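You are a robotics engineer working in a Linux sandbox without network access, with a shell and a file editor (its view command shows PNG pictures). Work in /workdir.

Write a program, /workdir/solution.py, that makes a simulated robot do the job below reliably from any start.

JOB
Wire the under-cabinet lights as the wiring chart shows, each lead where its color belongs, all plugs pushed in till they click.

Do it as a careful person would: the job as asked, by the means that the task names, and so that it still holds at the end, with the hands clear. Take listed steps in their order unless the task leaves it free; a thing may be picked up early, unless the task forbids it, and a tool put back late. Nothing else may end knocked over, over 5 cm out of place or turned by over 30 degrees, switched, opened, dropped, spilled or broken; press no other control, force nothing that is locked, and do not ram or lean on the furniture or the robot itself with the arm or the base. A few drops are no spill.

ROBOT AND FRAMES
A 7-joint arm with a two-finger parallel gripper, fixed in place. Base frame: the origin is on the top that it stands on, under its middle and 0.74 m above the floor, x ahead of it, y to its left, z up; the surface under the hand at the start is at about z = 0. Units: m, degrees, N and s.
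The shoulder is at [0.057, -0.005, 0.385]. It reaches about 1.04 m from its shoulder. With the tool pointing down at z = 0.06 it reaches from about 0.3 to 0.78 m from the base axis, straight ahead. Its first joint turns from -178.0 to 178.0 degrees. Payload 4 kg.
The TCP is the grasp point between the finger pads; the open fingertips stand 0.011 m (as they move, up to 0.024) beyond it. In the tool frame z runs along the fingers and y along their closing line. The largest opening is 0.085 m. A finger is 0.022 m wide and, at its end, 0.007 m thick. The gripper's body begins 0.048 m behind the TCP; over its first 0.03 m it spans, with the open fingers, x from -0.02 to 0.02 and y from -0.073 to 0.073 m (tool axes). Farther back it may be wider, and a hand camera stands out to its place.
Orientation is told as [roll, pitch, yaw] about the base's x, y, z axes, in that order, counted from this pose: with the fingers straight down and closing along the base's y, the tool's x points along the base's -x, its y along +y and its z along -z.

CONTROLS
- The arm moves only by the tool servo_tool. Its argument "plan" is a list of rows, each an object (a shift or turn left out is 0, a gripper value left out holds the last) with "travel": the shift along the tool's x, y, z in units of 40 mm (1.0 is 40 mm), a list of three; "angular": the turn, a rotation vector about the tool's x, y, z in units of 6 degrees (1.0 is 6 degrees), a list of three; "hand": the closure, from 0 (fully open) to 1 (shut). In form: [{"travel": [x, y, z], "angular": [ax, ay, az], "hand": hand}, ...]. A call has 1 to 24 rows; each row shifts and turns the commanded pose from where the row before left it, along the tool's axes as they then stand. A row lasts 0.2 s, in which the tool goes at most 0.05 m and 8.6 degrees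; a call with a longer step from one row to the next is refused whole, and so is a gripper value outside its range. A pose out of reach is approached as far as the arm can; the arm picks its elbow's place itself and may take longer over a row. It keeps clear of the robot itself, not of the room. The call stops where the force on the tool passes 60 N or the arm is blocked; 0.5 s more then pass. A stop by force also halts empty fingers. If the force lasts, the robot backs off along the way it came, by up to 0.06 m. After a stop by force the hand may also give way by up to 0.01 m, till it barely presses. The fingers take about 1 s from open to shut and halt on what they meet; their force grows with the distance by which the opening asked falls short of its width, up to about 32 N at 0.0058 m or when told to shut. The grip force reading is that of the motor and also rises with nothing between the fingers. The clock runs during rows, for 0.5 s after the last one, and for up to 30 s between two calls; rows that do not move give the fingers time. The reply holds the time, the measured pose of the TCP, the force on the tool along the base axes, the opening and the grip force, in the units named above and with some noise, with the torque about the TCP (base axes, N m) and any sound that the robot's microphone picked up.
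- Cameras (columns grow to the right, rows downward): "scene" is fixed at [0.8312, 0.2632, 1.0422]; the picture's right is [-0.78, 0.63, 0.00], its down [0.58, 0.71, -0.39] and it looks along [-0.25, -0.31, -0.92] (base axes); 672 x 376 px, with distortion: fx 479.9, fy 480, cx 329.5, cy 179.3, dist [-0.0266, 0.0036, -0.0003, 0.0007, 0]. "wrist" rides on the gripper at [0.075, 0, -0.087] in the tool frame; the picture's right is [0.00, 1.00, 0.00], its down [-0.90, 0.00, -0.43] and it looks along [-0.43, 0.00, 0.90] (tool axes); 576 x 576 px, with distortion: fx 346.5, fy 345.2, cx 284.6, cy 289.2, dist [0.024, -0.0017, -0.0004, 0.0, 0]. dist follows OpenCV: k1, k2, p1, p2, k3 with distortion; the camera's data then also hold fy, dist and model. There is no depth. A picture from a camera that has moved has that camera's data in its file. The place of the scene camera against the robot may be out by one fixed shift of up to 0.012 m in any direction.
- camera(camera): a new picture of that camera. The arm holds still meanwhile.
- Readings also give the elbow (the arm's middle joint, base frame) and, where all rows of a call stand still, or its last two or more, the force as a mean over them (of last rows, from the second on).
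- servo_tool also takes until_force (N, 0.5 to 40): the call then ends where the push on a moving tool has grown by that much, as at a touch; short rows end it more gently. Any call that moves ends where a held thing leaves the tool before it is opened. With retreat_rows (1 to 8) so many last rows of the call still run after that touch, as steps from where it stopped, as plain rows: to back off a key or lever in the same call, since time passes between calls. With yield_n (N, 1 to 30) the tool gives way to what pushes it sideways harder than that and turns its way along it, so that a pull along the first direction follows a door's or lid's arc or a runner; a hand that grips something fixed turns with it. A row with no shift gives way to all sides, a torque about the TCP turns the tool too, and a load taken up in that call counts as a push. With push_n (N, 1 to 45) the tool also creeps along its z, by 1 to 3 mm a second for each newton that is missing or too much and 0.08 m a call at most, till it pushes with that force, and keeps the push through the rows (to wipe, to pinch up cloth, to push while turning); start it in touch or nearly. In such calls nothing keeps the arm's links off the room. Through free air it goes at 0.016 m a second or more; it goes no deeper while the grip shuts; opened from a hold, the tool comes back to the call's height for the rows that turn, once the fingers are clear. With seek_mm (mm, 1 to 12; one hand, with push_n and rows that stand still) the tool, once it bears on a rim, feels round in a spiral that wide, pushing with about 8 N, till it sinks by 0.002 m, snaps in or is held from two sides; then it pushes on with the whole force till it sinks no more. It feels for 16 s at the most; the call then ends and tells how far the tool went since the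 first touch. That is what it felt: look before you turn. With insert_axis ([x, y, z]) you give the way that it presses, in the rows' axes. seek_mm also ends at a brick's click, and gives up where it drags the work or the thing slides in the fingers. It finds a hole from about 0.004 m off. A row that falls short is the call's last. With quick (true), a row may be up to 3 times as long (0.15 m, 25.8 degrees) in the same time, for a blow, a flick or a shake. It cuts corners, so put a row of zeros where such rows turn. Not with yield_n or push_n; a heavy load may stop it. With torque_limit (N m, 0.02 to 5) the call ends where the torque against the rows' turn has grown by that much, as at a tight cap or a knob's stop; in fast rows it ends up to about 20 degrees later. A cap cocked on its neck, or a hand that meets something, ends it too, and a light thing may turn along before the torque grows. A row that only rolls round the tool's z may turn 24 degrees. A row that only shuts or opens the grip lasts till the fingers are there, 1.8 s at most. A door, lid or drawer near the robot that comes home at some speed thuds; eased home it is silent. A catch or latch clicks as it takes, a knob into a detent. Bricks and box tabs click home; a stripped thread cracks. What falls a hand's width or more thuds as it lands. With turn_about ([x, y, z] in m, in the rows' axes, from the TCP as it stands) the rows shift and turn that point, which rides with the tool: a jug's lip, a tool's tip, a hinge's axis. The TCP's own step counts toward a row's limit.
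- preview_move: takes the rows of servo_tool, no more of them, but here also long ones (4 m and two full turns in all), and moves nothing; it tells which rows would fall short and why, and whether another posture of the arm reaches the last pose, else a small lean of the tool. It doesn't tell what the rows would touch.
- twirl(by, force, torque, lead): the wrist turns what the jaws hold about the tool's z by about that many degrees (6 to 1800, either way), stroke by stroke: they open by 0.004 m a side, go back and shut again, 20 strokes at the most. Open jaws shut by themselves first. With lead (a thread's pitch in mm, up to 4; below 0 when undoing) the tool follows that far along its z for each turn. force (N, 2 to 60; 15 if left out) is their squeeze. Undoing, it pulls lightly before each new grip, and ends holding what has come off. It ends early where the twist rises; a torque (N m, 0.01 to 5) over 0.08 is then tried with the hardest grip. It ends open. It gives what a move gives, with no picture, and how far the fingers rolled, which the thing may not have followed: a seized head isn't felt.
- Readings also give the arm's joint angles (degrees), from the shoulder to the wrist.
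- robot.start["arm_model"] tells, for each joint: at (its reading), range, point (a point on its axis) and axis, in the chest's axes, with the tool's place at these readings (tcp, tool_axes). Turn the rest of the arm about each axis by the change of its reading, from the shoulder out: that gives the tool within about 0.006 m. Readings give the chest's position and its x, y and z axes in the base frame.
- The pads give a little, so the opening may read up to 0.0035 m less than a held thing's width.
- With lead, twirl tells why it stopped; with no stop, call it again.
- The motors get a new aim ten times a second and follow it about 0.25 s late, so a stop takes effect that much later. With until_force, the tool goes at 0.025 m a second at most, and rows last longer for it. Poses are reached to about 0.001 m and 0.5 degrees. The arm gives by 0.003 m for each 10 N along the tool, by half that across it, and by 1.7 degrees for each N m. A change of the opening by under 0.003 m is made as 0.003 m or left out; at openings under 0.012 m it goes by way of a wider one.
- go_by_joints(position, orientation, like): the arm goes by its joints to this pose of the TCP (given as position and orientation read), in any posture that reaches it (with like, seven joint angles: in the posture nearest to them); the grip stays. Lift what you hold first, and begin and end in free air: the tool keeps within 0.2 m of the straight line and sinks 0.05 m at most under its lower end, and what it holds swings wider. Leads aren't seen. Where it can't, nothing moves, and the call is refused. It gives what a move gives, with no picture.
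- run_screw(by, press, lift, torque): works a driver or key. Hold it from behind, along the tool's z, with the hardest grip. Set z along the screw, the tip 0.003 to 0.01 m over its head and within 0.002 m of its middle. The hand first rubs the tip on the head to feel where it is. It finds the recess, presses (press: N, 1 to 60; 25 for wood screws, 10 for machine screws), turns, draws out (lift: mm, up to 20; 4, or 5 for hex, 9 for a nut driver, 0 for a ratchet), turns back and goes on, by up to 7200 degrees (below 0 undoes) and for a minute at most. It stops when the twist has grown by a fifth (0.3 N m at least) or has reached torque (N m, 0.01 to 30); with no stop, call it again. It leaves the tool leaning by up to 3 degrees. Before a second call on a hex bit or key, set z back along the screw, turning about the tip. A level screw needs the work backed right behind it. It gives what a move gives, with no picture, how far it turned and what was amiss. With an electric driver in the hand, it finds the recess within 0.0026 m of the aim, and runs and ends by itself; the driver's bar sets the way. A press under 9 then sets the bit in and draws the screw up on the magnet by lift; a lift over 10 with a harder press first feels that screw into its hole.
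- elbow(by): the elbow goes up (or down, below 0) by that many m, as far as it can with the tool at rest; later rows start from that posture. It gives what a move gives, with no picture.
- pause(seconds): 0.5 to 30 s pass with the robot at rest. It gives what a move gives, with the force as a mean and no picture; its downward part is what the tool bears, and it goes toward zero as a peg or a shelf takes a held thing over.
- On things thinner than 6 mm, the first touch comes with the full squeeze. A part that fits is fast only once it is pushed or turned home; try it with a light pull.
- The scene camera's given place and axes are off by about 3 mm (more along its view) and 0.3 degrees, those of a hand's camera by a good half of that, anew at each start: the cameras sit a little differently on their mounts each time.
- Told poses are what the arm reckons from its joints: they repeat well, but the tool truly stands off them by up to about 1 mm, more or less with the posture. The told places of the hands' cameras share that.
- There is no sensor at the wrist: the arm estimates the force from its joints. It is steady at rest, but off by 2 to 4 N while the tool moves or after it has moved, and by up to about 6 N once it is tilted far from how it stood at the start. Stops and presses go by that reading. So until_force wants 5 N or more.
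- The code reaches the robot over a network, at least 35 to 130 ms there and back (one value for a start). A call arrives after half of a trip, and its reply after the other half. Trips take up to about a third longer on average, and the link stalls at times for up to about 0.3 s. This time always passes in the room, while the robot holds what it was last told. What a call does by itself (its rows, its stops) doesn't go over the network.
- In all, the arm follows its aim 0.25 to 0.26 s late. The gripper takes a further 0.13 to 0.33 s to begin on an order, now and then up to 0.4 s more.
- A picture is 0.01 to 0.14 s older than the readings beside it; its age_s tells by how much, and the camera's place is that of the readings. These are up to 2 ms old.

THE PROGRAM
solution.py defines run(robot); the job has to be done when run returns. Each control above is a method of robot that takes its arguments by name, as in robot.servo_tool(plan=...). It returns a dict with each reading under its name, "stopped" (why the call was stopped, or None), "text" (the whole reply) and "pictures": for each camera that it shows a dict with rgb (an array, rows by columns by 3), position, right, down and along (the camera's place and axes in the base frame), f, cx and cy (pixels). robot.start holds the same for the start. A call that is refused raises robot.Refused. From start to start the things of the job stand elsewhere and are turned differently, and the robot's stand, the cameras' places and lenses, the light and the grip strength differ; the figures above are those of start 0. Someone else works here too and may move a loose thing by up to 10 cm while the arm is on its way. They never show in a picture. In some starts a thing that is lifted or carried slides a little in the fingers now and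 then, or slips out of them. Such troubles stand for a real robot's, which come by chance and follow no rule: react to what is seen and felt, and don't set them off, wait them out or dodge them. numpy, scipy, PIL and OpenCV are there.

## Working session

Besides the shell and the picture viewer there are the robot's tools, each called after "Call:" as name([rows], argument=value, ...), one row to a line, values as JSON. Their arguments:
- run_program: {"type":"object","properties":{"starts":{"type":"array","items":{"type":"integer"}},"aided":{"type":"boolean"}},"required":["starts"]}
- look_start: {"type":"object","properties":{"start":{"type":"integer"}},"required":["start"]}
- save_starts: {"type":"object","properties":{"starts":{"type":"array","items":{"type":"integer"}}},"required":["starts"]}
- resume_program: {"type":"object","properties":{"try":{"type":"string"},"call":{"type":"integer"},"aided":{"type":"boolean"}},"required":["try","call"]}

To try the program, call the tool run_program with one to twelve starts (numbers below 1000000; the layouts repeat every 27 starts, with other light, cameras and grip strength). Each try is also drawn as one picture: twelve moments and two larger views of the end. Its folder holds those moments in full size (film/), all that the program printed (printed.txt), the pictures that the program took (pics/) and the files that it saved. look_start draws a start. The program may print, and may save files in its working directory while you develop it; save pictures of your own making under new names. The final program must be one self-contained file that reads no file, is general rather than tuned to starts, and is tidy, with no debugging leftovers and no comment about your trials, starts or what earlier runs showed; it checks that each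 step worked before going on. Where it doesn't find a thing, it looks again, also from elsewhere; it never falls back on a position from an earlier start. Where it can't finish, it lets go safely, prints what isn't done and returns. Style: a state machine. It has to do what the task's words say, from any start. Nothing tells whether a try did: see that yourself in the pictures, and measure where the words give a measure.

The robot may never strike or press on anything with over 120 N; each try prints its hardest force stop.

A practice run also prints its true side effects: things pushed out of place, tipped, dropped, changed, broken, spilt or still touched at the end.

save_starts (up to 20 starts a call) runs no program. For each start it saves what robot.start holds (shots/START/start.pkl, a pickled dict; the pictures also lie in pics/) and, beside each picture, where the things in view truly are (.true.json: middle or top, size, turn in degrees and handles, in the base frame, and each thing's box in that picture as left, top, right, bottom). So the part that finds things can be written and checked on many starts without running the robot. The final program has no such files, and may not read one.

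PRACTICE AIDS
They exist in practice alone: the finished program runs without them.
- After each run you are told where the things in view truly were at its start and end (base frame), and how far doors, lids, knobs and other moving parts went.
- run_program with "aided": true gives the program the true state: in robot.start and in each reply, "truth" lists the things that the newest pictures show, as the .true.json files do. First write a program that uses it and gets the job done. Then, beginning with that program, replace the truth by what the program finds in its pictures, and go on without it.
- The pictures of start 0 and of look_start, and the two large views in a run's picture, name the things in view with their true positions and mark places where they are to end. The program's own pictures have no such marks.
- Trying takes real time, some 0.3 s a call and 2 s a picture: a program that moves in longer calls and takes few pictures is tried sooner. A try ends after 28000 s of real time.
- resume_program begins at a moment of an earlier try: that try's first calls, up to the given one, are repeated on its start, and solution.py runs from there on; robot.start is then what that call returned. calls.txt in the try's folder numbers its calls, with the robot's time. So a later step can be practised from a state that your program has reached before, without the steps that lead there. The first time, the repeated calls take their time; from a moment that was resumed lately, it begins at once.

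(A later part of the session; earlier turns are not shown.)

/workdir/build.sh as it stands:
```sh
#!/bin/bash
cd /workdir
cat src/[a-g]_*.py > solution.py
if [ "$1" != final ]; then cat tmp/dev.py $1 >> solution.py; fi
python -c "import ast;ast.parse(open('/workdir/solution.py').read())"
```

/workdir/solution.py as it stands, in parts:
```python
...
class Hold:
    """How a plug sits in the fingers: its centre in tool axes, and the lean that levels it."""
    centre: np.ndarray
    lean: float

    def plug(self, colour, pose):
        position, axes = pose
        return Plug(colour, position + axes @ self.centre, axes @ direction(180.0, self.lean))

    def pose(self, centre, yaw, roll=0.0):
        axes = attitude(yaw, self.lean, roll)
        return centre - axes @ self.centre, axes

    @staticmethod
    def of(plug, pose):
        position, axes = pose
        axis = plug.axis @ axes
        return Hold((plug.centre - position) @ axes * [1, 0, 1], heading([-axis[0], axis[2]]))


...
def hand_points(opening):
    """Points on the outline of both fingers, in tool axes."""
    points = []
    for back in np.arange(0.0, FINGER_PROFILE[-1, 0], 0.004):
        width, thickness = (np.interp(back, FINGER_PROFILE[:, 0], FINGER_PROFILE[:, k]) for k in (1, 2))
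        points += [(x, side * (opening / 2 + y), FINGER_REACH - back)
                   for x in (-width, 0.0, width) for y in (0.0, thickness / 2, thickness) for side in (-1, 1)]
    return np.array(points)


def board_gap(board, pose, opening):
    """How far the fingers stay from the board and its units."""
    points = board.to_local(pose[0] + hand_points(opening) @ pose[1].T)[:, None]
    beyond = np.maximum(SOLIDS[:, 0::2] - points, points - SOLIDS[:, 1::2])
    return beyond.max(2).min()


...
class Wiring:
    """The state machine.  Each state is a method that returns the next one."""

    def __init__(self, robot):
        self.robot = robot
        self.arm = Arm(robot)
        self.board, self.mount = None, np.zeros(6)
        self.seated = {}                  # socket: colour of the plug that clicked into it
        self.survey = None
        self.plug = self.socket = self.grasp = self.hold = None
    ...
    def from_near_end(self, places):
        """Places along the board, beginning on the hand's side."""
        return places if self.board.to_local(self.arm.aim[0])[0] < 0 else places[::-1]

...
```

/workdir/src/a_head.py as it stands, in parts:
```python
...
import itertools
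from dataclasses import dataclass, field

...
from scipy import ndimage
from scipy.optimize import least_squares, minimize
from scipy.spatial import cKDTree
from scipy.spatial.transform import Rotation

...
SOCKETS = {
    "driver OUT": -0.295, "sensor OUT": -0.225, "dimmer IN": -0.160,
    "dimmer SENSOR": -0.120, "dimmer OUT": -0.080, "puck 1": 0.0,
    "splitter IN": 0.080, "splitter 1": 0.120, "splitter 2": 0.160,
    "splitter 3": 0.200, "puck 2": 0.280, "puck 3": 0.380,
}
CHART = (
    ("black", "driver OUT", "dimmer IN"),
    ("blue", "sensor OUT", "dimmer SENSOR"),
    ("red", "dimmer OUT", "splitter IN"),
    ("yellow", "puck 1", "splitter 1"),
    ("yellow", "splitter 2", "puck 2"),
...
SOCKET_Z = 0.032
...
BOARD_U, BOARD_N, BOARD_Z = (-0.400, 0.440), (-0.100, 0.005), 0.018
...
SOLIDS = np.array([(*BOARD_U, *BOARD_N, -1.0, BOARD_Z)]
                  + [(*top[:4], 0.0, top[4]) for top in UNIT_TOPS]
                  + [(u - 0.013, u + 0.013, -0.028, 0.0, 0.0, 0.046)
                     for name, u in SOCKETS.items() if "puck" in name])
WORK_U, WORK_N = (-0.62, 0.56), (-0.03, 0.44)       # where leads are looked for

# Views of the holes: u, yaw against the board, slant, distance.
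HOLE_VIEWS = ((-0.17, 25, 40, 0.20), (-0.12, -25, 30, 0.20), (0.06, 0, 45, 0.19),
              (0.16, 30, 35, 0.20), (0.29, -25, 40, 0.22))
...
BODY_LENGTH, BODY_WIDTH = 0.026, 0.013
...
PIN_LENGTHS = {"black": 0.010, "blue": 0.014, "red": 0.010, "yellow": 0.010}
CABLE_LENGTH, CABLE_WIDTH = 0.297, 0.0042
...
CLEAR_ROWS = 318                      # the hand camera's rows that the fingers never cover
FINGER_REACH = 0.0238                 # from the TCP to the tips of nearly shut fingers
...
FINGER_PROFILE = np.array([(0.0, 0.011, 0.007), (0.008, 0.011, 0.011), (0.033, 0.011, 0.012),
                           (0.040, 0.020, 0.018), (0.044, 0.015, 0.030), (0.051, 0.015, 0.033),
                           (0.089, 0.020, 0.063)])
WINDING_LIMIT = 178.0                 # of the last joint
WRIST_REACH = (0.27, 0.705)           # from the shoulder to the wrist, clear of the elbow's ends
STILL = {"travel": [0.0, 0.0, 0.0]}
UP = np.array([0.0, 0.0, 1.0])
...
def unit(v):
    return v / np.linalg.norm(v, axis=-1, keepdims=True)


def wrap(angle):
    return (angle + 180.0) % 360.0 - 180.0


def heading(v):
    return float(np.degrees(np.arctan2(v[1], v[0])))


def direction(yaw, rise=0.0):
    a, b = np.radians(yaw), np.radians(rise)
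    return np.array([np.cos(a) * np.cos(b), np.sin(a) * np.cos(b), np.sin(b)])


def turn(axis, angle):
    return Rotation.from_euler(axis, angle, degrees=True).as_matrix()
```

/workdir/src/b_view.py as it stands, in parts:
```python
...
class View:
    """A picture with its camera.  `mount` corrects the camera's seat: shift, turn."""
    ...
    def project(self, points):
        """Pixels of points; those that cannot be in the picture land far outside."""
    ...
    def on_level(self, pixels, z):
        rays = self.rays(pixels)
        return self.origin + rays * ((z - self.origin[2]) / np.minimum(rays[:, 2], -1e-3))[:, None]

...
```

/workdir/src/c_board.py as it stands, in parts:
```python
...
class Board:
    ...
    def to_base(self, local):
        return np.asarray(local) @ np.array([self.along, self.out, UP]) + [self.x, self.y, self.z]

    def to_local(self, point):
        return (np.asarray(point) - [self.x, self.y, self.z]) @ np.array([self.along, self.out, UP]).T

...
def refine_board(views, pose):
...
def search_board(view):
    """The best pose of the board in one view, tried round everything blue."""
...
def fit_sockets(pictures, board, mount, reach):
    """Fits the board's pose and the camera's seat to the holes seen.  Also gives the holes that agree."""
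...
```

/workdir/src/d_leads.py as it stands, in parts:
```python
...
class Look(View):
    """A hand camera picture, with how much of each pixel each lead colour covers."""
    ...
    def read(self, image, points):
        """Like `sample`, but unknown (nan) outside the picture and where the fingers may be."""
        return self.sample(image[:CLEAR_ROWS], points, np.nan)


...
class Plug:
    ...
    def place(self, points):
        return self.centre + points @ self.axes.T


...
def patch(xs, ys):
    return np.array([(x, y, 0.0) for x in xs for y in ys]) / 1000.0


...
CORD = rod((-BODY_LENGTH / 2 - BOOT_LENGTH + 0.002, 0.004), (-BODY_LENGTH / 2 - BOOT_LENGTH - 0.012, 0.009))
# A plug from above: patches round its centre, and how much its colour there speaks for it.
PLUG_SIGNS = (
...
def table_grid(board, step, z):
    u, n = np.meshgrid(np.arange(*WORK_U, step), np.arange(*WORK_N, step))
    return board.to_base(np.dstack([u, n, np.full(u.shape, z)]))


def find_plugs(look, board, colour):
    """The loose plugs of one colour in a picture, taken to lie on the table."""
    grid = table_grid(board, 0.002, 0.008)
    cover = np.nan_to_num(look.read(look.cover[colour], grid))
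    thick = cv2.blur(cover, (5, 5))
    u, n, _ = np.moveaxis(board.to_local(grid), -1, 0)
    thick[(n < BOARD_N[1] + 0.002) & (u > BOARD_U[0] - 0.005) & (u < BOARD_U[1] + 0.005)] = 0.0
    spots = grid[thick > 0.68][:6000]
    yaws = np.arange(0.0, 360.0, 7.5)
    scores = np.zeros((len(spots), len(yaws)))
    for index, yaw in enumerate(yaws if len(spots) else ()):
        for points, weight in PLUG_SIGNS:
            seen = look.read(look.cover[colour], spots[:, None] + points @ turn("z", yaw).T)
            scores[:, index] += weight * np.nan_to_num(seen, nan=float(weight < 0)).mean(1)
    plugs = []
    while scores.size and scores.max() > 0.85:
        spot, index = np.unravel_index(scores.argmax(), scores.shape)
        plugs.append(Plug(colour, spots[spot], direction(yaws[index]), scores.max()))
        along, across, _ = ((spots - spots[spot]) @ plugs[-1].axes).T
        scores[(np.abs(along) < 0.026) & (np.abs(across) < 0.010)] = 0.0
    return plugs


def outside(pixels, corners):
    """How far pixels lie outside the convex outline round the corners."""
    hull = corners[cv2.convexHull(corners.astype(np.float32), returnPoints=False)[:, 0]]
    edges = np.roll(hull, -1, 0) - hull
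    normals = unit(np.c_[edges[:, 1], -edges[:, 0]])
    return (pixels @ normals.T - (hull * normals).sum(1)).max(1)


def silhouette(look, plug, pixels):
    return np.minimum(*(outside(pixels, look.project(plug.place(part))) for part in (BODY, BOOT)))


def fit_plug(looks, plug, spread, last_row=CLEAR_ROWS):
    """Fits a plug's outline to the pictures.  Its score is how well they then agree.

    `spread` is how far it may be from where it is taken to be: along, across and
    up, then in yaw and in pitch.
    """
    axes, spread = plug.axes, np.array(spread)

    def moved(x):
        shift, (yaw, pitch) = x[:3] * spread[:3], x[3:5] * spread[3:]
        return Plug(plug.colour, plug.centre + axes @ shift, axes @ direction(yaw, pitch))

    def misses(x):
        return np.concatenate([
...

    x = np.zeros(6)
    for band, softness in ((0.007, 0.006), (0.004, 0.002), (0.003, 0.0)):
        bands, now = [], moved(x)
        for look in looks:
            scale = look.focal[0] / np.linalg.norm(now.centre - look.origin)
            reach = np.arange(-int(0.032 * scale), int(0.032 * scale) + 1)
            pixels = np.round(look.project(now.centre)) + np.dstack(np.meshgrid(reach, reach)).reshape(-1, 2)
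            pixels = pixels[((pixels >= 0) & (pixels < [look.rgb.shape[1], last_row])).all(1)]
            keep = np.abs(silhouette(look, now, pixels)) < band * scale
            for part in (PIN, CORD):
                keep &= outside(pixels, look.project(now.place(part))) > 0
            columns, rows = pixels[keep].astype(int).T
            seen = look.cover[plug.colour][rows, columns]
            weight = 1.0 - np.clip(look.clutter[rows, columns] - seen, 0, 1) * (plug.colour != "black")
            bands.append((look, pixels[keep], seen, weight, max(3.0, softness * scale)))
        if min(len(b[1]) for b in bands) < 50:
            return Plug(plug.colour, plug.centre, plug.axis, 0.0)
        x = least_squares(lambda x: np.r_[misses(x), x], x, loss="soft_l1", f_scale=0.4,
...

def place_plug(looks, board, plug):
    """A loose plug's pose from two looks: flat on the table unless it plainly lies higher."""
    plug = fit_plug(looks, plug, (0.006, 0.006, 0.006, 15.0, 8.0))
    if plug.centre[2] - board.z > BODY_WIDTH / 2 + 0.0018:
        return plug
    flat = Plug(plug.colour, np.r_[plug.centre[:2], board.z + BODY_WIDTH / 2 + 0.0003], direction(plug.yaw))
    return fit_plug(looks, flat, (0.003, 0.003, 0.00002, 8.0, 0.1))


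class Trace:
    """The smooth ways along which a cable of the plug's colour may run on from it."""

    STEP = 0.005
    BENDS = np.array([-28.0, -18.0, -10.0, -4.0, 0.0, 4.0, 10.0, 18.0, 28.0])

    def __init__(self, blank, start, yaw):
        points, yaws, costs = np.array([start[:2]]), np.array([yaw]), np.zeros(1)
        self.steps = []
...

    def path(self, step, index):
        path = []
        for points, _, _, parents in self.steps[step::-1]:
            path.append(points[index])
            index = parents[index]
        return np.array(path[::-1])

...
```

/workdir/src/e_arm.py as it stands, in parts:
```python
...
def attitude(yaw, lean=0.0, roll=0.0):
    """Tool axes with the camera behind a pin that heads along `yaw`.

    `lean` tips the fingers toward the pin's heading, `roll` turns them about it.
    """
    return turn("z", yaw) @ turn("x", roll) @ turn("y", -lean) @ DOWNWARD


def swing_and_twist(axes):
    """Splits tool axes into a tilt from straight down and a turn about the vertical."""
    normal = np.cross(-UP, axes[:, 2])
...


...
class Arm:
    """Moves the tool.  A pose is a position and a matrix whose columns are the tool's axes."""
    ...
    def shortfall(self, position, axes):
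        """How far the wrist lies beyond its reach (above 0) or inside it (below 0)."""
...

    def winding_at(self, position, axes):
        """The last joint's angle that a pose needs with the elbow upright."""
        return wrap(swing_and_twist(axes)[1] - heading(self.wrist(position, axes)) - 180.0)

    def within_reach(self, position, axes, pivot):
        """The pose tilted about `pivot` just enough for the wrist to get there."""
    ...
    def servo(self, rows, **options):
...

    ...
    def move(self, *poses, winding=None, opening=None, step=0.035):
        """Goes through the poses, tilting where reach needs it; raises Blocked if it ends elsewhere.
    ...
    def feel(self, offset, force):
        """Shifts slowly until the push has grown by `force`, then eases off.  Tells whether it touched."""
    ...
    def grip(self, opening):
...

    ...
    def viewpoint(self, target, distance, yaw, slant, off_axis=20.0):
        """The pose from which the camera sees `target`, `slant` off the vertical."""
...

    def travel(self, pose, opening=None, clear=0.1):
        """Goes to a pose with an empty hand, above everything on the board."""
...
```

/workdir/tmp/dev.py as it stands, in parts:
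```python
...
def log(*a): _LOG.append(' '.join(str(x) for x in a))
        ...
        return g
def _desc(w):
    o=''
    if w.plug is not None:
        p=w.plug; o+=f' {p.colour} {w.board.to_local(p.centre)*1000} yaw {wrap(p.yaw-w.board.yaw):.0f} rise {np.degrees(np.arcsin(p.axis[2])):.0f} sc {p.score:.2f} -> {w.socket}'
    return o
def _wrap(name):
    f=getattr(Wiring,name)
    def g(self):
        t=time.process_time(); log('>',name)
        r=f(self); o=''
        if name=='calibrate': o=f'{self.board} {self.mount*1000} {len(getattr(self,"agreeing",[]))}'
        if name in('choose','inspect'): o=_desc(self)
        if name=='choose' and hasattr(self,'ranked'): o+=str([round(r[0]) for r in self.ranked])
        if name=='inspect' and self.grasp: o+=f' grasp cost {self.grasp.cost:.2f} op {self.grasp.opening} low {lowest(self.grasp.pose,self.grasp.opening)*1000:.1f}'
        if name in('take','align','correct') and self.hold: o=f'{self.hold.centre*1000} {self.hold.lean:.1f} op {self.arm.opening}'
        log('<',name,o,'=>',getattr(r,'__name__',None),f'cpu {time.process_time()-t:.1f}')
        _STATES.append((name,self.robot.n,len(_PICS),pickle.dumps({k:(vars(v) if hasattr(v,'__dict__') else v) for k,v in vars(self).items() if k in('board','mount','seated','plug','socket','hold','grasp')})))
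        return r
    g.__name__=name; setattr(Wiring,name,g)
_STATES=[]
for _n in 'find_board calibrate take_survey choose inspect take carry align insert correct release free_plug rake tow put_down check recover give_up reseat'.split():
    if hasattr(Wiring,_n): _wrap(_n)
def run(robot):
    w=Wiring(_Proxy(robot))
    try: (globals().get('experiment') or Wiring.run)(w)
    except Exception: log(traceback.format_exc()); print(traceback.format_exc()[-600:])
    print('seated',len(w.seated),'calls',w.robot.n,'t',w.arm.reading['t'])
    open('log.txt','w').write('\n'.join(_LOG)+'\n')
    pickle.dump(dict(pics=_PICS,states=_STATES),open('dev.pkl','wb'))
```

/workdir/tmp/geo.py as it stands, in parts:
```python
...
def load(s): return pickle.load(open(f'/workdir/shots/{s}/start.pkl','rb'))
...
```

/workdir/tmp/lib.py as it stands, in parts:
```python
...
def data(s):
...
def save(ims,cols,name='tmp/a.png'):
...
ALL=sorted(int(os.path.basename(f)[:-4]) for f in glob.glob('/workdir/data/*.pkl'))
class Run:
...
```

Call:
run_program(starts=[25])

```text
start 25: the program ran to its end; ended at 104 s after 60 calls; force stops 0; side effects: none; picture: runs/017_start25/film.png
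truly, at the start (base frame, m): black lead middle [0.528, -0.071, 0.003]; black plug middle [0.662, -0.17, 0.007], turned -150.0 degrees; black plug middle [0.393, 0.027, 0.007], turned -157.0 degrees; blue lead middle [0.603, -0.187, 0.003]; blue plug middle [0.725, -0.303, 0.007], turned -173.0 degrees; blue plug middle [0.481, -0.07, 0.007], turned 178.0 degrees; red lead middle [0.638, -0.079, 0.003]; red plug middle [0.749, -0.203, 0.007], turned -168.0 degrees; red plug middle [0.527, 0.045, 0.007], turned -158.0 degrees; yellow lead middle [0.253, 0.236, 0.003]; yellow plug middle [0.364, 0.111, 0.007], turned 63.0 degrees; yellow plug middle [0.142, 0.36, 0.007], turned 61.0 degrees; yellow lead middle [0.45, 0.212, 0.003]; yellow plug middle [0.579, 0.106, 0.007], turned 62.0 degrees; yellow plug middle [0.321, 0.317, 0.007], turned 56.0 degrees; yellow lead middle [0.378, 0.32, 0.003]
truly, at the end (base frame, m): black lead middle [0.555, -0.058, 0.003]; black plug middle [0.677, -0.17, 0.007], turned -136.0 degrees; black plug middle [0.409, 0.021, 0.007], turned -99.0 degrees; blue lead middle [0.634, -0.157, 0.003]; blue plug middle [0.723, -0.298, 0.007], turned 164.0 degrees; blue plug middle [0.503, -0.06, 0.007], turned 175.0 degrees; red lead middle [0.656, -0.059, 0.003]; red plug middle [0.778, -0.174, 0.007], turned -176.0 degrees; red plug middle [0.527, 0.046, 0.007], turned -150.0 degrees; yellow lead middle [0.319, 0.235, 0.003]; yellow plug middle [0.379, 0.084, 0.007], turned 52.0 degrees; yellow plug middle [0.22, 0.368, 0.007], turned 52.0 degrees; yellow lead middle [0.45, 0.212, 0.003]; yellow plug middle [0.579, 0.106, 0.007], turned 62.0 degrees; yellow plug middle [0.321, 0.317, 0.007], turned 56.0 degrees; yellow lead middle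 [0.378, 0.32, 0.003]
   red [array([-377.,  111.]), array([-46., 129.])]
a [-3.0, 1.1, 3.5] [-2.1, -0.8, 3.2] 0.0037495668572907065
hook at 19 [-217.7044   27.5067    0.    ]
   blue [array([-97.,  15.]), array([-429.,   23.])]
gap 0.0013995423179603258
d False -0.0010832886369385834 [-0.1, 2.8, 5.3]
   red [array([-377.,  152.]), array([-45., 129.])]
   blue [array([-110.,   39.]), array([-419.,   27.])]
   yellow [array([-38., 209.]), array([117.,  60.]), array([291., 175.]), array([ 93., 196.]), array([415., 241.]), array([446.,  79.])]
c True 0.0012757104378380221 0.0032 [-1.1, 1.3, 0.0]
0.0032
   black [array([-289.,   86.]), array([30., 25.])]
b [-2.0, 1.5, 10.0] [-2.8, 9.9, 14.3]
   yellow [array([88., 53.]), array([-38., 209.]), array([290., 175.]), array([ 93., 196.]), array([416., 241.]), array([397., 139.])]
   black [array([-302.,   83.]), array([22., 29.])]
seated 0 calls 60 t 103.8
```

```bash
cd /workdir; python - <<'EOF'
import pickle
S=pickle.load(open('shots/0/start.pkl','rb')); print(S['arm_model']['range']); print({k:v for k,v in S.items() if k not in('pictures','text','arm_model')})
EOF
cat > tmp/v9.py <<'EOF'
exec(open('/workdir/tmp/lib.py').read())
R=Run('017_start25'); print(len(R.pics))
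save([R.pics[i]['rgb'][100:500,90:490] for i in (9,10,11,14)],4)
EOF
python tmp/v9.py
```

```text
[[-175.0, 175.0], [-126.0, 126.0], [-175.0, 175.0], [2.0, 145.0], [-175.0, 175.0], [-117.0, 117.0], [-175.0, 175.0]]
{'stopped': None, 't': 0.0, 'position': [0.4638, 0.0973, 0.376], 'orientation': [0.0, 0.0, -0.1], 'wrist_force': [0.0, 0.0, 0.0], 'wrist_torque': [0.0, 0.0, 0.0], 'opening': 0.0851, 'gripper_force': 0.0, 'joint angles': [-29.1, 30.2, -66.6, 91.3, 28.2, 77.4, 139.0], 'elbow': [0.236, -0.1089, 0.752], 'chest position': [0.0, 0.0, 0.3847], 'chest axes': [[1.0, 0.0002, 0.0], [-0.0002, 1.0, 0.0], [0.0, 0.0, 1.0]]}
17
```

View /workdir/tmp/a.png

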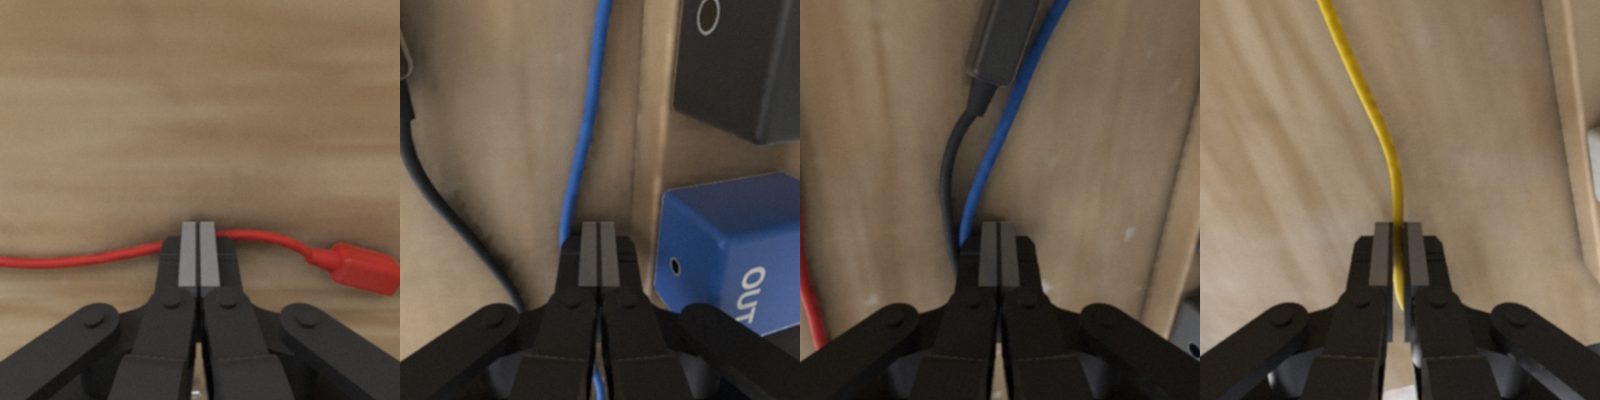

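```bash
cd /workdir; python - <<'EOF'
s=open('src/d_leads.py').read()
# in-hand window
s=s.replace('''def fit_plug(looks, plug, spread, last_row=CLEAR_ROWS):''','''def fit_plug(looks, plug, spread, held=False):''')
s=s.replace('''    up, then in yaw and in pitch.
''','''    up, then in yaw and in pitch.  A `held` plug is also seen between the fingers.
''')
s=s.replace('''            pixels = pixels[((pixels >= 0) & (pixels < [look.rgb.shape[1], last_row])).all(1)]
            keep = np.abs(silhouette(look, now, pixels)) < band * scale
''','''            keep = pixels[:, 1] < CLEAR_ROWS
            if held:
                keep |= outside(pixels, look.project(plug.place(FINGER_GAP))) < 0
            keep &= ((pixels >= 0) & (pixels < look.rgb.shape[1::-1])).all(1)
            keep &= np.abs(silhouette(look, now, pixels)) < band * scale
''')
s=s.replace('''# A plug from above:''','''FINGER_GAP = patch((-35, 35), (-5.8, 5.8))
# A plug from above:''')
s=s.replace('''def find_plugs(look, board, colour):
    """The loose plugs of one colour in a picture, taken to lie on the table."""
    grid = table_grid(board, 0.002, 0.008)
    cover = np.nan_to_num(look.read(look.cover[colour], grid))
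    thick = cv2.blur(cover, (5, 5))
    u, n, _ = np.moveaxis(board.to_local(grid), -1, 0)
    thick[(n < BOARD_N[1] + 0.002) & (u > BOARD_U[0] - 0.005) & (u < BOARD_U[1] + 0.005)] = 0.0
    spots = grid[thick > 0.68][:6000]
''','''def find_plugs(look, board, colour):
    """The plugs of one colour in a picture, taken to lie on the table."""
    grid = table_grid(board, 0.002, 0.008)
    thick = cv2.blur(np.nan_to_num(look.read(look.cover[colour], grid)), (5, 5))
    u, n, _ = np.moveaxis(board.to_local(grid), -1, 0)
    thick[(n < BOARD_N[1]) & (u > BOARD_U[0]) & (u < BOARD_U[1])] = 0.0
    spots = grid[thick > 0.68][:6000]
''')
a=s.index('def place_plug'); b=s.index('class Trace')
s=s[:a]+'''def locate_plug(looks, board, expected):
    """A loose plug's pose from two close looks, or None if it is not where it was expected.

    It is taken to lie flat on the table unless it plainly lies higher.
    """
    normals, offsets, axes = [], [], []
    for look in looks:
        near = [plug for plug in find_plugs(look, board, expected.colour)
                if np.linalg.norm(plug.centre - expected.centre) < 0.025 and plug.axis @ expected.axis > 0.8]
        seen = min(near, key=lambda plug: np.linalg.norm(plug.centre - expected.centre), default=expected)
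        sight = unit(seen.centre - look.origin)
        normals.append(np.eye(3) - np.outer(sight, sight))
        offsets.append(normals[-1] @ look.origin)
        axes.append(seen.axis)
    centre = np.linalg.solve(sum(normals), sum(offsets))
    centre[2] = np.clip(centre[2], board.z + BODY_WIDTH / 2, SOCKET_Z)
    plug = fit_plug(looks, Plug(expected.colour, centre, unit(sum(axes))), (0.006, 0.006, 0.006, 15.0, 8.0))
    if plug.centre[2] - board.z < BODY_WIDTH / 2 + 0.002:
        flat = Plug(plug.colour, np.r_[plug.centre[:2], board.z + BODY_WIDTH / 2], direction(plug.yaw))
        plug = fit_plug(looks, flat, (0.003, 0.003, 0.00002, 8.0, 0.1))
    return plug if plug.score > 0.62 else None


'''+s[b:]
a=s.index('    def path(self'); 
s=s[:a]+'''    def course(self, step, index):
        course = []
        for points, _, _, parents in self.steps[step::-1]:
            course.append(np.r_[points[index], CABLE_WIDTH / 2])
            index = parents[index]
        return np.array(course[::-1])

    def open_ended(self):
        """The cost and the course of the best way, wherever it ends."""
        step = int(0.85 * CABLE_LENGTH / self.STEP)
        return self.steps[step][2][0], self.course(step, 0)

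    def reaching(self, end, yaw):
        """The cost and the course of the best way that arrives at `end` heading along `yaw`."""
        best = []
        for step, (points, yaws, costs, _) in enumerate(self.steps):
            total = (costs + np.sum((points - end[:2]) ** 2, 1) / 0.004 ** 2 + (wrap(yaws - yaw) / 25.0) ** 2
                     + (((step + 1) * self.STEP - CABLE_LENGTH) / 0.008) ** 2)
            best.append((total.min(), step, total.argmin()))
        cost, step, index = min(best)
        return cost, self.course(step, index)


def pairings(ends):
    """Every way of joining some of the ends in pairs."""
    if len(ends) < 2:
        yield ()
        return
    yield from pairings(ends[1:])
    for other in ends[1:]:
        for rest in pairings([end for end in ends[1:] if end != other]):
            yield ((ends[0], other),) + rest


@dataclass
class End:
    """A loose plug, the course of its cable from it on, and the socket that its lead hangs from."""
    plug: Plug
    course: np.ndarray
    anchor: str = None
    sure: bool = True

    @property
    def bend(self):
        """How far the cable turns in all on its way to the plug."""
        steps = np.vstack([-np.diff(self.course, axis=0)[::-1], self.plug.axis])
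        return float(wrap(np.diff(np.degrees(np.arctan2(steps[:, 1], steps[:, 0])))).sum())


class Survey:
    """What some pictures from above show of the leads.  `seated` holds the plugs in their sockets."""

    UNPAIRED = 75.0                       # the cost of an end whose partner is not seen

    def __init__(self, looks, board, seated):
        self.looks, self.board, self.seated = looks, board, seated
        grid = table_grid(board, 0.001, 0.003)
        self.clutter = self.merged(grid, lambda look: look.clutter)
        self.blanks = {}
        for colour in PIN_LENGTHS:
            ink = np.maximum(self.merged(grid, lambda look: look.cover[colour]), 0.6 * self.clutter)
            self.blanks[colour] = np.clip(1.0 - cv2.GaussianBlur(ink, (0, 0), 1.0) / 0.85, 0, 1)

    def merged(self, grid, layer):
        return np.max([np.nan_to_num(look.read(layer(look), grid)) for look in self.looks], 0)

    def cells(self, points):
        u, n, _ = np.moveaxis(self.board.to_local(points), -1, 0)
        return np.array([n - WORK_N[0], u - WORK_U[0]]) / 0.001

    def nearest(self, point):
        """The look that shows a point best."""
        return min(self.looks, key=lambda look: np.linalg.norm((point - look.origin)[:2])
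                   + np.isnan(look.read(look.clutter, point)))

    def apparent(self, point):
        """Where on the table a point seems to be."""
        look = self.nearest(point)
        return look.on_level(look.project(point), self.board.z + 0.003)[0]

    def loose_plugs(self, colour):
        seen = []
        for look in self.looks:
            homes = [look.on_level(look.project(plug.centre), 0.008)[0]
                     for plug in self.seated.values() if plug.colour == colour]
            seen += [(0.5 * np.linalg.norm((plug.centre - look.origin)[:2]) - plug.score, plug, look)
                     for plug in find_plugs(look, self.board, colour)
                     if all(np.linalg.norm(plug.centre - home) > 0.014 for home in homes)]
        plugs = []
        for _, plug, look in sorted(seen, key=lambda s: s[0]):
            plug = fit_plug([look], plug, (0.004, 0.004, 0.0002, 15.0, 0.5))
            if plug.score > 0.5 and all(np.linalg.norm(plug.centre - p.centre) > 0.011 for p in plugs):
                plugs.append(plug)
        return plugs[:8]

    def trace(self, plug):
        """Follows a plug's cable; another lead that hides it counts for little."""
        def blank(points):
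            cells = self.cells(np.c_[points, np.zeros(len(points))])
            return ndimage.map_coordinates(self.blanks[plug.colour], cells, order=1, cval=1.0)

        return Trace(blank, self.apparent(plug.tail), plug.yaw + 180.0)

    def ends(self, colour, anchors, unmoved):
        """The loose ends of one colour, paired with each other and with the `anchors`.

        A plug that still lies at one of the `unmoved` places is less likely an anchor's.
        """
        plugs = [self.seated[socket] for socket in anchors] + self.loose_plugs(colour)
        traces = [self.trace(plug) for plug in plugs]
        indices = list(range(len(plugs)))
        costs, courses = {}, {}
        for i, j in itertools.combinations(indices, 2):
            cost, courses[i, j] = traces[i].reaching(self.apparent(plugs[j].tail), plugs[j].yaw)
            still = i < len(anchors) and any(np.linalg.norm(plugs[j].centre - p) < 0.003 for p in unmoved)
            costs[i, j] = cost + 25.0 * still + 1e3 * (j < len(anchors)) - 2 * self.UNPAIRED
        ranked = sorted((sum(costs[pair] for pair in pairs), pairs) for pairs in pairings(indices))
        least, pairs = ranked[0]
        ends = []
        for i, j in pairs:
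            if i < len(anchors):
                rival = next(total for total, others in ranked if (i, j) not in others)
                ends.append(End(plugs[j], courses[i, j][::-1], anchors[i], rival > least + 12.0))
            else:
                ends += [End(plugs[j], courses[i, j][::-1]), End(plugs[i], courses[i, j])]
        for i in set(indices).difference(*pairs):
            cost, course = traces[i].open_ended()
            if i < len(anchors):
                axis = unit(course[-1] - course[-4])
                hidden = Plug(colour, course[-1] + 0.06 * axis, axis, 0.0)
                ends.append(End(hidden, course[::-1], anchors[i], False))
            elif cost < self.UNPAIRED:
                ends.append(End(plugs[i], course, None, False))
        return ends

    def room(self, end, points):
        """How far points lie from all leads but this one."""
        free = np.uint8(self.clutter < 0.6)
        own = np.vstack([end.plug.centre + 0.01 * end.plug.axis, end.course])
        cv2.polylines(free, [self.cells(own)[::-1].T.astype(np.int32)], False, 1, 20)
        distance = cv2.distanceTransform(free, cv2.DIST_L2, 3)
        return 0.001 * ndimage.map_coordinates(distance, self.cells(points), order=1)


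'''
open('src/d_leads.py','w').write(s)
EOF
cat > src/f_plan.py <<'EOF'
# ---------------------------------------------------------------- grasps and tows

@dataclass
class Hold:
    """How a plug sits in the fingers: its centre in tool axes, and the lean that levels it."""
    centre: np.ndarray
    lean: float

    @staticmethod
    def of(plug, pose):
        position, axes = pose
        axis = plug.axis @ axes
        return Hold((plug.centre - position) @ axes * [1, 0, 1], heading([-axis[0], axis[2]]))

    @property
    def depth(self):
        """How far the fingertips reach past the plug's centre."""
        return FINGER_REACH - self.centre[2]

    def plug(self, colour, pose):
        position, axes = pose
        return Plug(colour, position + axes @ self.centre, axes @ direction(180.0, self.lean))

    def pose(self, centre, yaw, roll=0.0):
        axes = attitude(yaw, self.lean, roll)
        return centre - axes @ self.centre, axes


@dataclass
class Grasp:
    """Where the fingers come down, and how far open.  Shut fingers press instead of gripping."""
    pose: tuple
    opening: float
    cost: float


@functools.cache
def hand_points(opening):
    """Points on the outline of both fingers, in tool axes."""
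    points = []
    for back in np.arange(0.0, FINGER_PROFILE[-1, 0], 0.004):
        width, thickness = (np.interp(back, FINGER_PROFILE[:, 0], FINGER_PROFILE[:, k]) for k in (1, 2))
        points += [(x, side * (opening / 2 + y), FINGER_REACH - back)
                   for x in (-width, 0.0, width) for y in (0.0, thickness / 2, thickness) for side in (-1, 1)]
    return np.array(points)


def board_gap(board, pose, opening):
    """How far the fingers stay from the board and its units."""
    points = board.to_local(pose[0] + hand_points(opening) @ pose[1].T)[:, None]
    return np.maximum(SOLIDS[:, 0::2] - points, points - SOLIDS[:, 1::2]).max(2).min()


def lowest(pose, opening):
    return pose[0][2] + (hand_points(opening) @ pose[1][2]).min()


def crowding(looks, board, pose, inner, opening, levels):
    """The share of the fingers' room that leads take up in all looks, at the worst of some heights."""
    position, axes = pose
    room = position + np.array([(x, side * y, FINGER_REACH) for x in np.linspace(-0.012, 0.012, 9)
                                for y in np.arange(inner, opening / 2 + 0.0085, 0.0015)
                                for side in (-1, 1)]) @ axes.T
    worst = 0.0
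    for level in levels:
        points = room + axes[:, 2] * (board.z + level - room[:, 2:]) / axes[2, 2]
        taken = np.fmin.reduce([look.read(look.clutter, points) for look in looks])
        worst = max(worst, np.mean(taken > 0.6))
    return worst


def seating_pose(arm, board, socket, hold):
    """The tool's pose with the held plug home in a socket, and the roll that its reach needs."""
    home = board.socket(socket) + BODY_LENGTH / 2 * board.out
    for roll in sorted(range(-35, 36, 5), key=abs):
        position, axes = hold.pose(home, board.inward_yaw, roll)
        if (all(arm.shortfall(position + n * board.out, axes) == 0 for n in (0.0, 0.03))
                and board_gap(board, (position, axes), RELEASE_OPENING) > 0.001):
            return (position, axes), roll
    return None, 0.0


def plan_grasp(arm, board, looks, plug, socket):
    """The best way to take a plug so that it can go into a socket, or None."""
    rise = np.degrees(np.arcsin(plug.axis[2]))
    options = sorted(
        ((lean / 22) ** 2 + (roll / 12) ** 2 + 0.8 * (floor > 0.002) + 0.4 * (opening < 0.025),
         lean, roll, floor, opening)
        for lean in (0, 7, -7, 14, -14, 21) for roll in (0, 8, -8)
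        for floor in (0.0015, 0.0048) for opening in (0.025, 0.019))
    best = None
    for cost, lean, roll, floor, opening in options:
        if best and cost >= best.cost:
            break
        axes = attitude(plug.yaw, lean + rise, roll)
        position = plug.centre - axes @ [-0.0015, 0.0, FINGER_REACH - 0.006]
        position += axes[:, 2] * max(0.0, board.z + floor - lowest((position, axes), opening)) / axes[2, 2]
        pose, hold = (position, axes), Hold.of(plug, (position, axes))
        if (hold.depth < 0.0005 or board_gap(board, pose, opening) < 0.001
                or any(arm.shortfall(position + z * UP, axes) for z in (0.0, 0.02))):
            continue
        seated, seated_roll = seating_pose(arm, board, socket, hold)
        levels = (0.003,) * (floor < 0.004) + (0.012, 0.022, 0.032) * (len(looks) > 1)
        crowd = crowding(looks, board, pose, BODY_WIDTH / 2 + 0.0035, opening, levels)
        cost += (seated_roll / 30) ** 2 + 20.0 * crowd
        if seated and crowd < 0.08 and (best is None or cost < best.cost):
            best = Grasp(pose, opening, cost)
    return best


def plan_cable_grasp(arm, survey, end):
    """The best place to pinch a plug's cable or, close to the board, to press on it; or None."""
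    board, course, options = survey.board, end.course, []
    for index in range(4, min(len(course) - 8, 42)):
        point = course[index]
        yaw = heading(course[index - 2] - course[index + 2])
        ways = [(yaw, PINCH_OPENING, point), (yaw + 180.0, PINCH_OPENING, point)]
        ways += [(board.inward_yaw, 0.0, point + n * board.out) for n in (0.0, 0.004, 0.007)]
        for yaw, opening, tips in ways:
            axes = attitude(yaw)
            position, axes = arm.within_reach(tips - FINGER_REACH * axes[:, 2], axes, tips)
            tilt = np.degrees(np.arccos(min(1.0, -axes[2, 2])))
            position = position + UP * (board.z + (0.0 if opening else CABLE_WIDTH) - lowest((position, axes), opening))
            if tilt > (10.0 if opening else 4.0) or board_gap(board, (position, axes), opening) < 0.001:
                continue
            under = tips + patch(range(-12, 13, 4), range(-15, 16, 3) if opening else (-7, 0, 7)) @ axes.T
            cost = (0.05 * index + 0.05 * tilt + abs(arm.winding_at(position, axes)) / 600
                    + 8.0 * np.mean(survey.room(end, under) < 0.002)
                    + (0.0 if opening else 0.7 + 60.0 * np.linalg.norm(tips - point)))
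            options.append(Grasp((position, axes), opening, cost))
    return min(options, key=lambda grasp: grasp.cost, default=None)


def start_winding(arm, board, socket, centres, sweep):
    """The last joint's angle at a plug from which turning it by `sweep` brings it to its socket."""
    home = board.socket(socket)
    offsets = centres - arm.shoulder
    bearings = np.degrees(np.arctan2(offsets[..., 1], offsets[..., 0]))
    return arm.winding_at(home, attitude(board.inward_yaw)) - sweep + wrap(heading(home - arm.shoulder) - bearings)


def plan_spot(arm, survey, end, socket, sweep, pivot, along, spins):
    """The shift and the spin of the `pivot`, `along` the cable, after which its plug lies best."""
    board, plug = survey.board, end.plug
    u, n = (grid.ravel() for grid in np.meshgrid(np.arange(-0.46, 0.41, 0.0125), np.arange(0.065, 0.30, 0.0125)))
    centres = board.to_base(np.c_[u, n, np.full(len(u), BODY_WIDTH / 2)])
    common = (2.0 * np.linalg.norm(centres - board.socket(socket), axis=1)
              + 50.0 * np.clip(0.035 - survey.room(end, centres), 0, None) + 100.0 * arm.strain(centres))
    best = []
    for spin in spins:
        goals = centres - turn("z", spin) @ (plug.centre - pivot)
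        shifts = (goals - pivot) * [1, 1, 0]
        length = np.linalg.norm(shifts, axis=1)
        pushing = np.clip(shifts @ unit(plug.tail - pivot), 0, None) * np.clip(along / 0.06 - 0.5, 0, 1)
        winding = start_winding(arm, board, socket, centres, sweep - spin)
        cost = (common + 4.0 * length + 30.0 * np.clip(0.04 - length, 0, None) + 25.0 * pushing + abs(spin) / 150
                + 100.0 * arm.strain(goals) + 0.03 * np.clip(np.abs(winding) - 155.0, 0, None))
        if end.anchor:
            span = np.linalg.norm(goals - survey.seated[end.anchor].tail, axis=1)
            slack = max(0.8 * (CABLE_LENGTH - along), np.linalg.norm(pivot - survey.seated[end.anchor].tail))
            cost += 1e3 * np.clip(span - slack, 0, None)
        best.append((cost.min(), spin, tuple(shifts[cost.argmin()])))
    _, spin, shift = min(best)
    return np.array(shift), spin


def loop_course(board, first, second):
    """About where a lead lies once it joins two sockets."""
    u0, u1 = SOCKETS[first], SOCKETS[second]
    angles = np.linspace(0.0, np.pi, 30)
    depth = 0.19 - 0.3 * abs(u1 - u0)
    return board.to_base(np.c_[(u0 + u1) / 2 + (u1 - u0) / 2 * np.cos(angles),
                               depth * np.sqrt(np.abs(np.sin(angles))), 0 * angles])


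EOF
python - <<'EOF'
s=open('/workdir/src/a_head.py').read()
s=s.replace("WINDING_LIMIT = 178.0                 # of the last joint\n","PINCH_OPENING, RELEASE_OPENING = 0.016, 0.024\n")
open('/workdir/src/a_head.py','w').write(s)
s=open('/workdir/src/e_arm.py').read()
s=s.replace('''    def winding_at(''','''    def strain(self, points):
        """How far points on the table lie outside the ring where an upright hand works at ease."""
        distance = np.linalg.norm(points + (self.hand_length + FINGER_REACH) * UP - self.shoulder, axis=-1)
        return np.abs(distance - np.clip(distance, WRIST_REACH[0] + 0.03, WRIST_REACH[1] - 0.03))

    def winding_at(''')
open('/workdir/src/e_arm.py','w').write(s)
s=open('/workdir/src/d_leads.py').read()
s=s.replace('''        free = np.uint8(self.clutter < 0.6)
        own = np.vstack([end.plug.centre + 0.01 * end.plug.axis, end.course])
        cv2.polylines(free, [self.cells(own)[::-1].T.astype(np.int32)], False, 1, 20)
        distance = cv2.distanceTransform(free, cv2.DIST_L2, 3)
        return 0.001 * ndimage.map_coordinates(distance, self.cells(points), order=1)
''','''        if end.room is None:
            free = np.uint8(self.clutter < 0.6)
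            body = end.plug.place(patch((-20, 12), (0,)))
            for line, width in ((body, 24), (end.course, 9)):
                cv2.polylines(free, [self.cells(line)[::-1].T.astype(np.int32)], False, 1, width)
            end.room = 0.001 * cv2.distanceTransform(free, cv2.DIST_L2, 3)
        return ndimage.map_coordinates(end.room, self.cells(points), order=1)
''').replace('''    sure: bool = True
''','''    sure: bool = True
    room: np.ndarray = None           # a map of the distance to the other leads
''')
open('/workdir/src/d_leads.py','w').write(s)
EOF
cat > src/g_job.py <<'EOF'
# ---------------------------------------------------------------- the job

class Wiring:
    """The state machine.  Each state is a method that returns the next one."""

    MOST_TRIES = 10                       # for one socket
    MOST_MISHAPS = 8                      # blocked or refused moves, in all

    def __init__(self, robot):
        self.robot = robot
        self.arm = Arm(robot)
        self.board, self.mount = None, np.zeros(6)
        self.searches = 0                 # for the board
        self.seated = {}                  # socket: the plug that clicked into it
        self.tries = Counter()            # socket: times that it was chosen
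        self.tows = Counter()             # socket: times that a plug was moved for it
        self.mishaps = 0
        self.survey, self.wide = None, False
        self.unmoved = []                 # where the plugs lay before a lead's first end was taken
        self.end = self.socket = self.sweep = self.grasp = self.hold = None
        self.pushes = 0                   # of the plug in the fingers

    def run(self):
        state = self.find_board
        while state:
            try:
                state = state()
            except (Blocked, self.robot.Refused):
                self.mishaps += 1
                if state == self.finish:
                    break
                state = self.recover if self.mishaps <= self.MOST_MISHAPS else self.finish
        for colour, first, second in CHART:
            if first not in self.seated or second not in self.seated:
                print(f"Not done: the {colour} lead from {first} to {second}.")

    # -------- helpers

    def look(self, pose=None, opening=None):
        if pose is not None:
            self.arm.travel(pose, opening)
        return Look(self.arm.picture(), self.mount, self.board)

    def look_down(self, u, n, distance, off_axis):
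        board = self.board
        return self.look(self.arm.viewpoint(board.to_base([u, n, 0.0]), distance, board.inward_yaw, 0.0, off_axis))

    def from_near_end(self, places):
        """Places along the board, beginning on the hand's side."""
        return places if self.board.to_local(self.arm.aim[0])[0] < 0 else places[::-1]

    def home(self, socket, colour):
        return Plug(colour, self.board.socket(socket) + BODY_LENGTH / 2 * self.board.out, -self.board.out)

    def holds_plug(self):
        return 0.0105 < self.arm.opening < 0.0155

    def let_go(self, opening):
        self.arm.grip(opening)
        self.hold = None
        self.arm.shift(-0.04 * self.arm.aim[1][:, 2])

    # -------- finding the board

    def find_board(self):
        """Looks for the board with the scene camera, then with the hand's from all round."""
        arm, self.searches = self.arm, self.searches + 1
        if self.searches == 1:
            picture = self.robot.start["pictures"]["scene"]
        elif self.searches - 2 < len(SEARCH_BEARINGS):
            bearing = SEARCH_BEARINGS[self.searches - 2]
            arm.travel((0.45 * direction(bearing) + 0.5 * UP, attitude(bearing + 180.0, 10.0)), clear=0.5)
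            picture = arm.picture("scene" if self.searches == 2 else "wrist")
        else:
            return self.finish
        self.board, score = search_board(View(picture))
        if score < 0.6:
            return self.find_board
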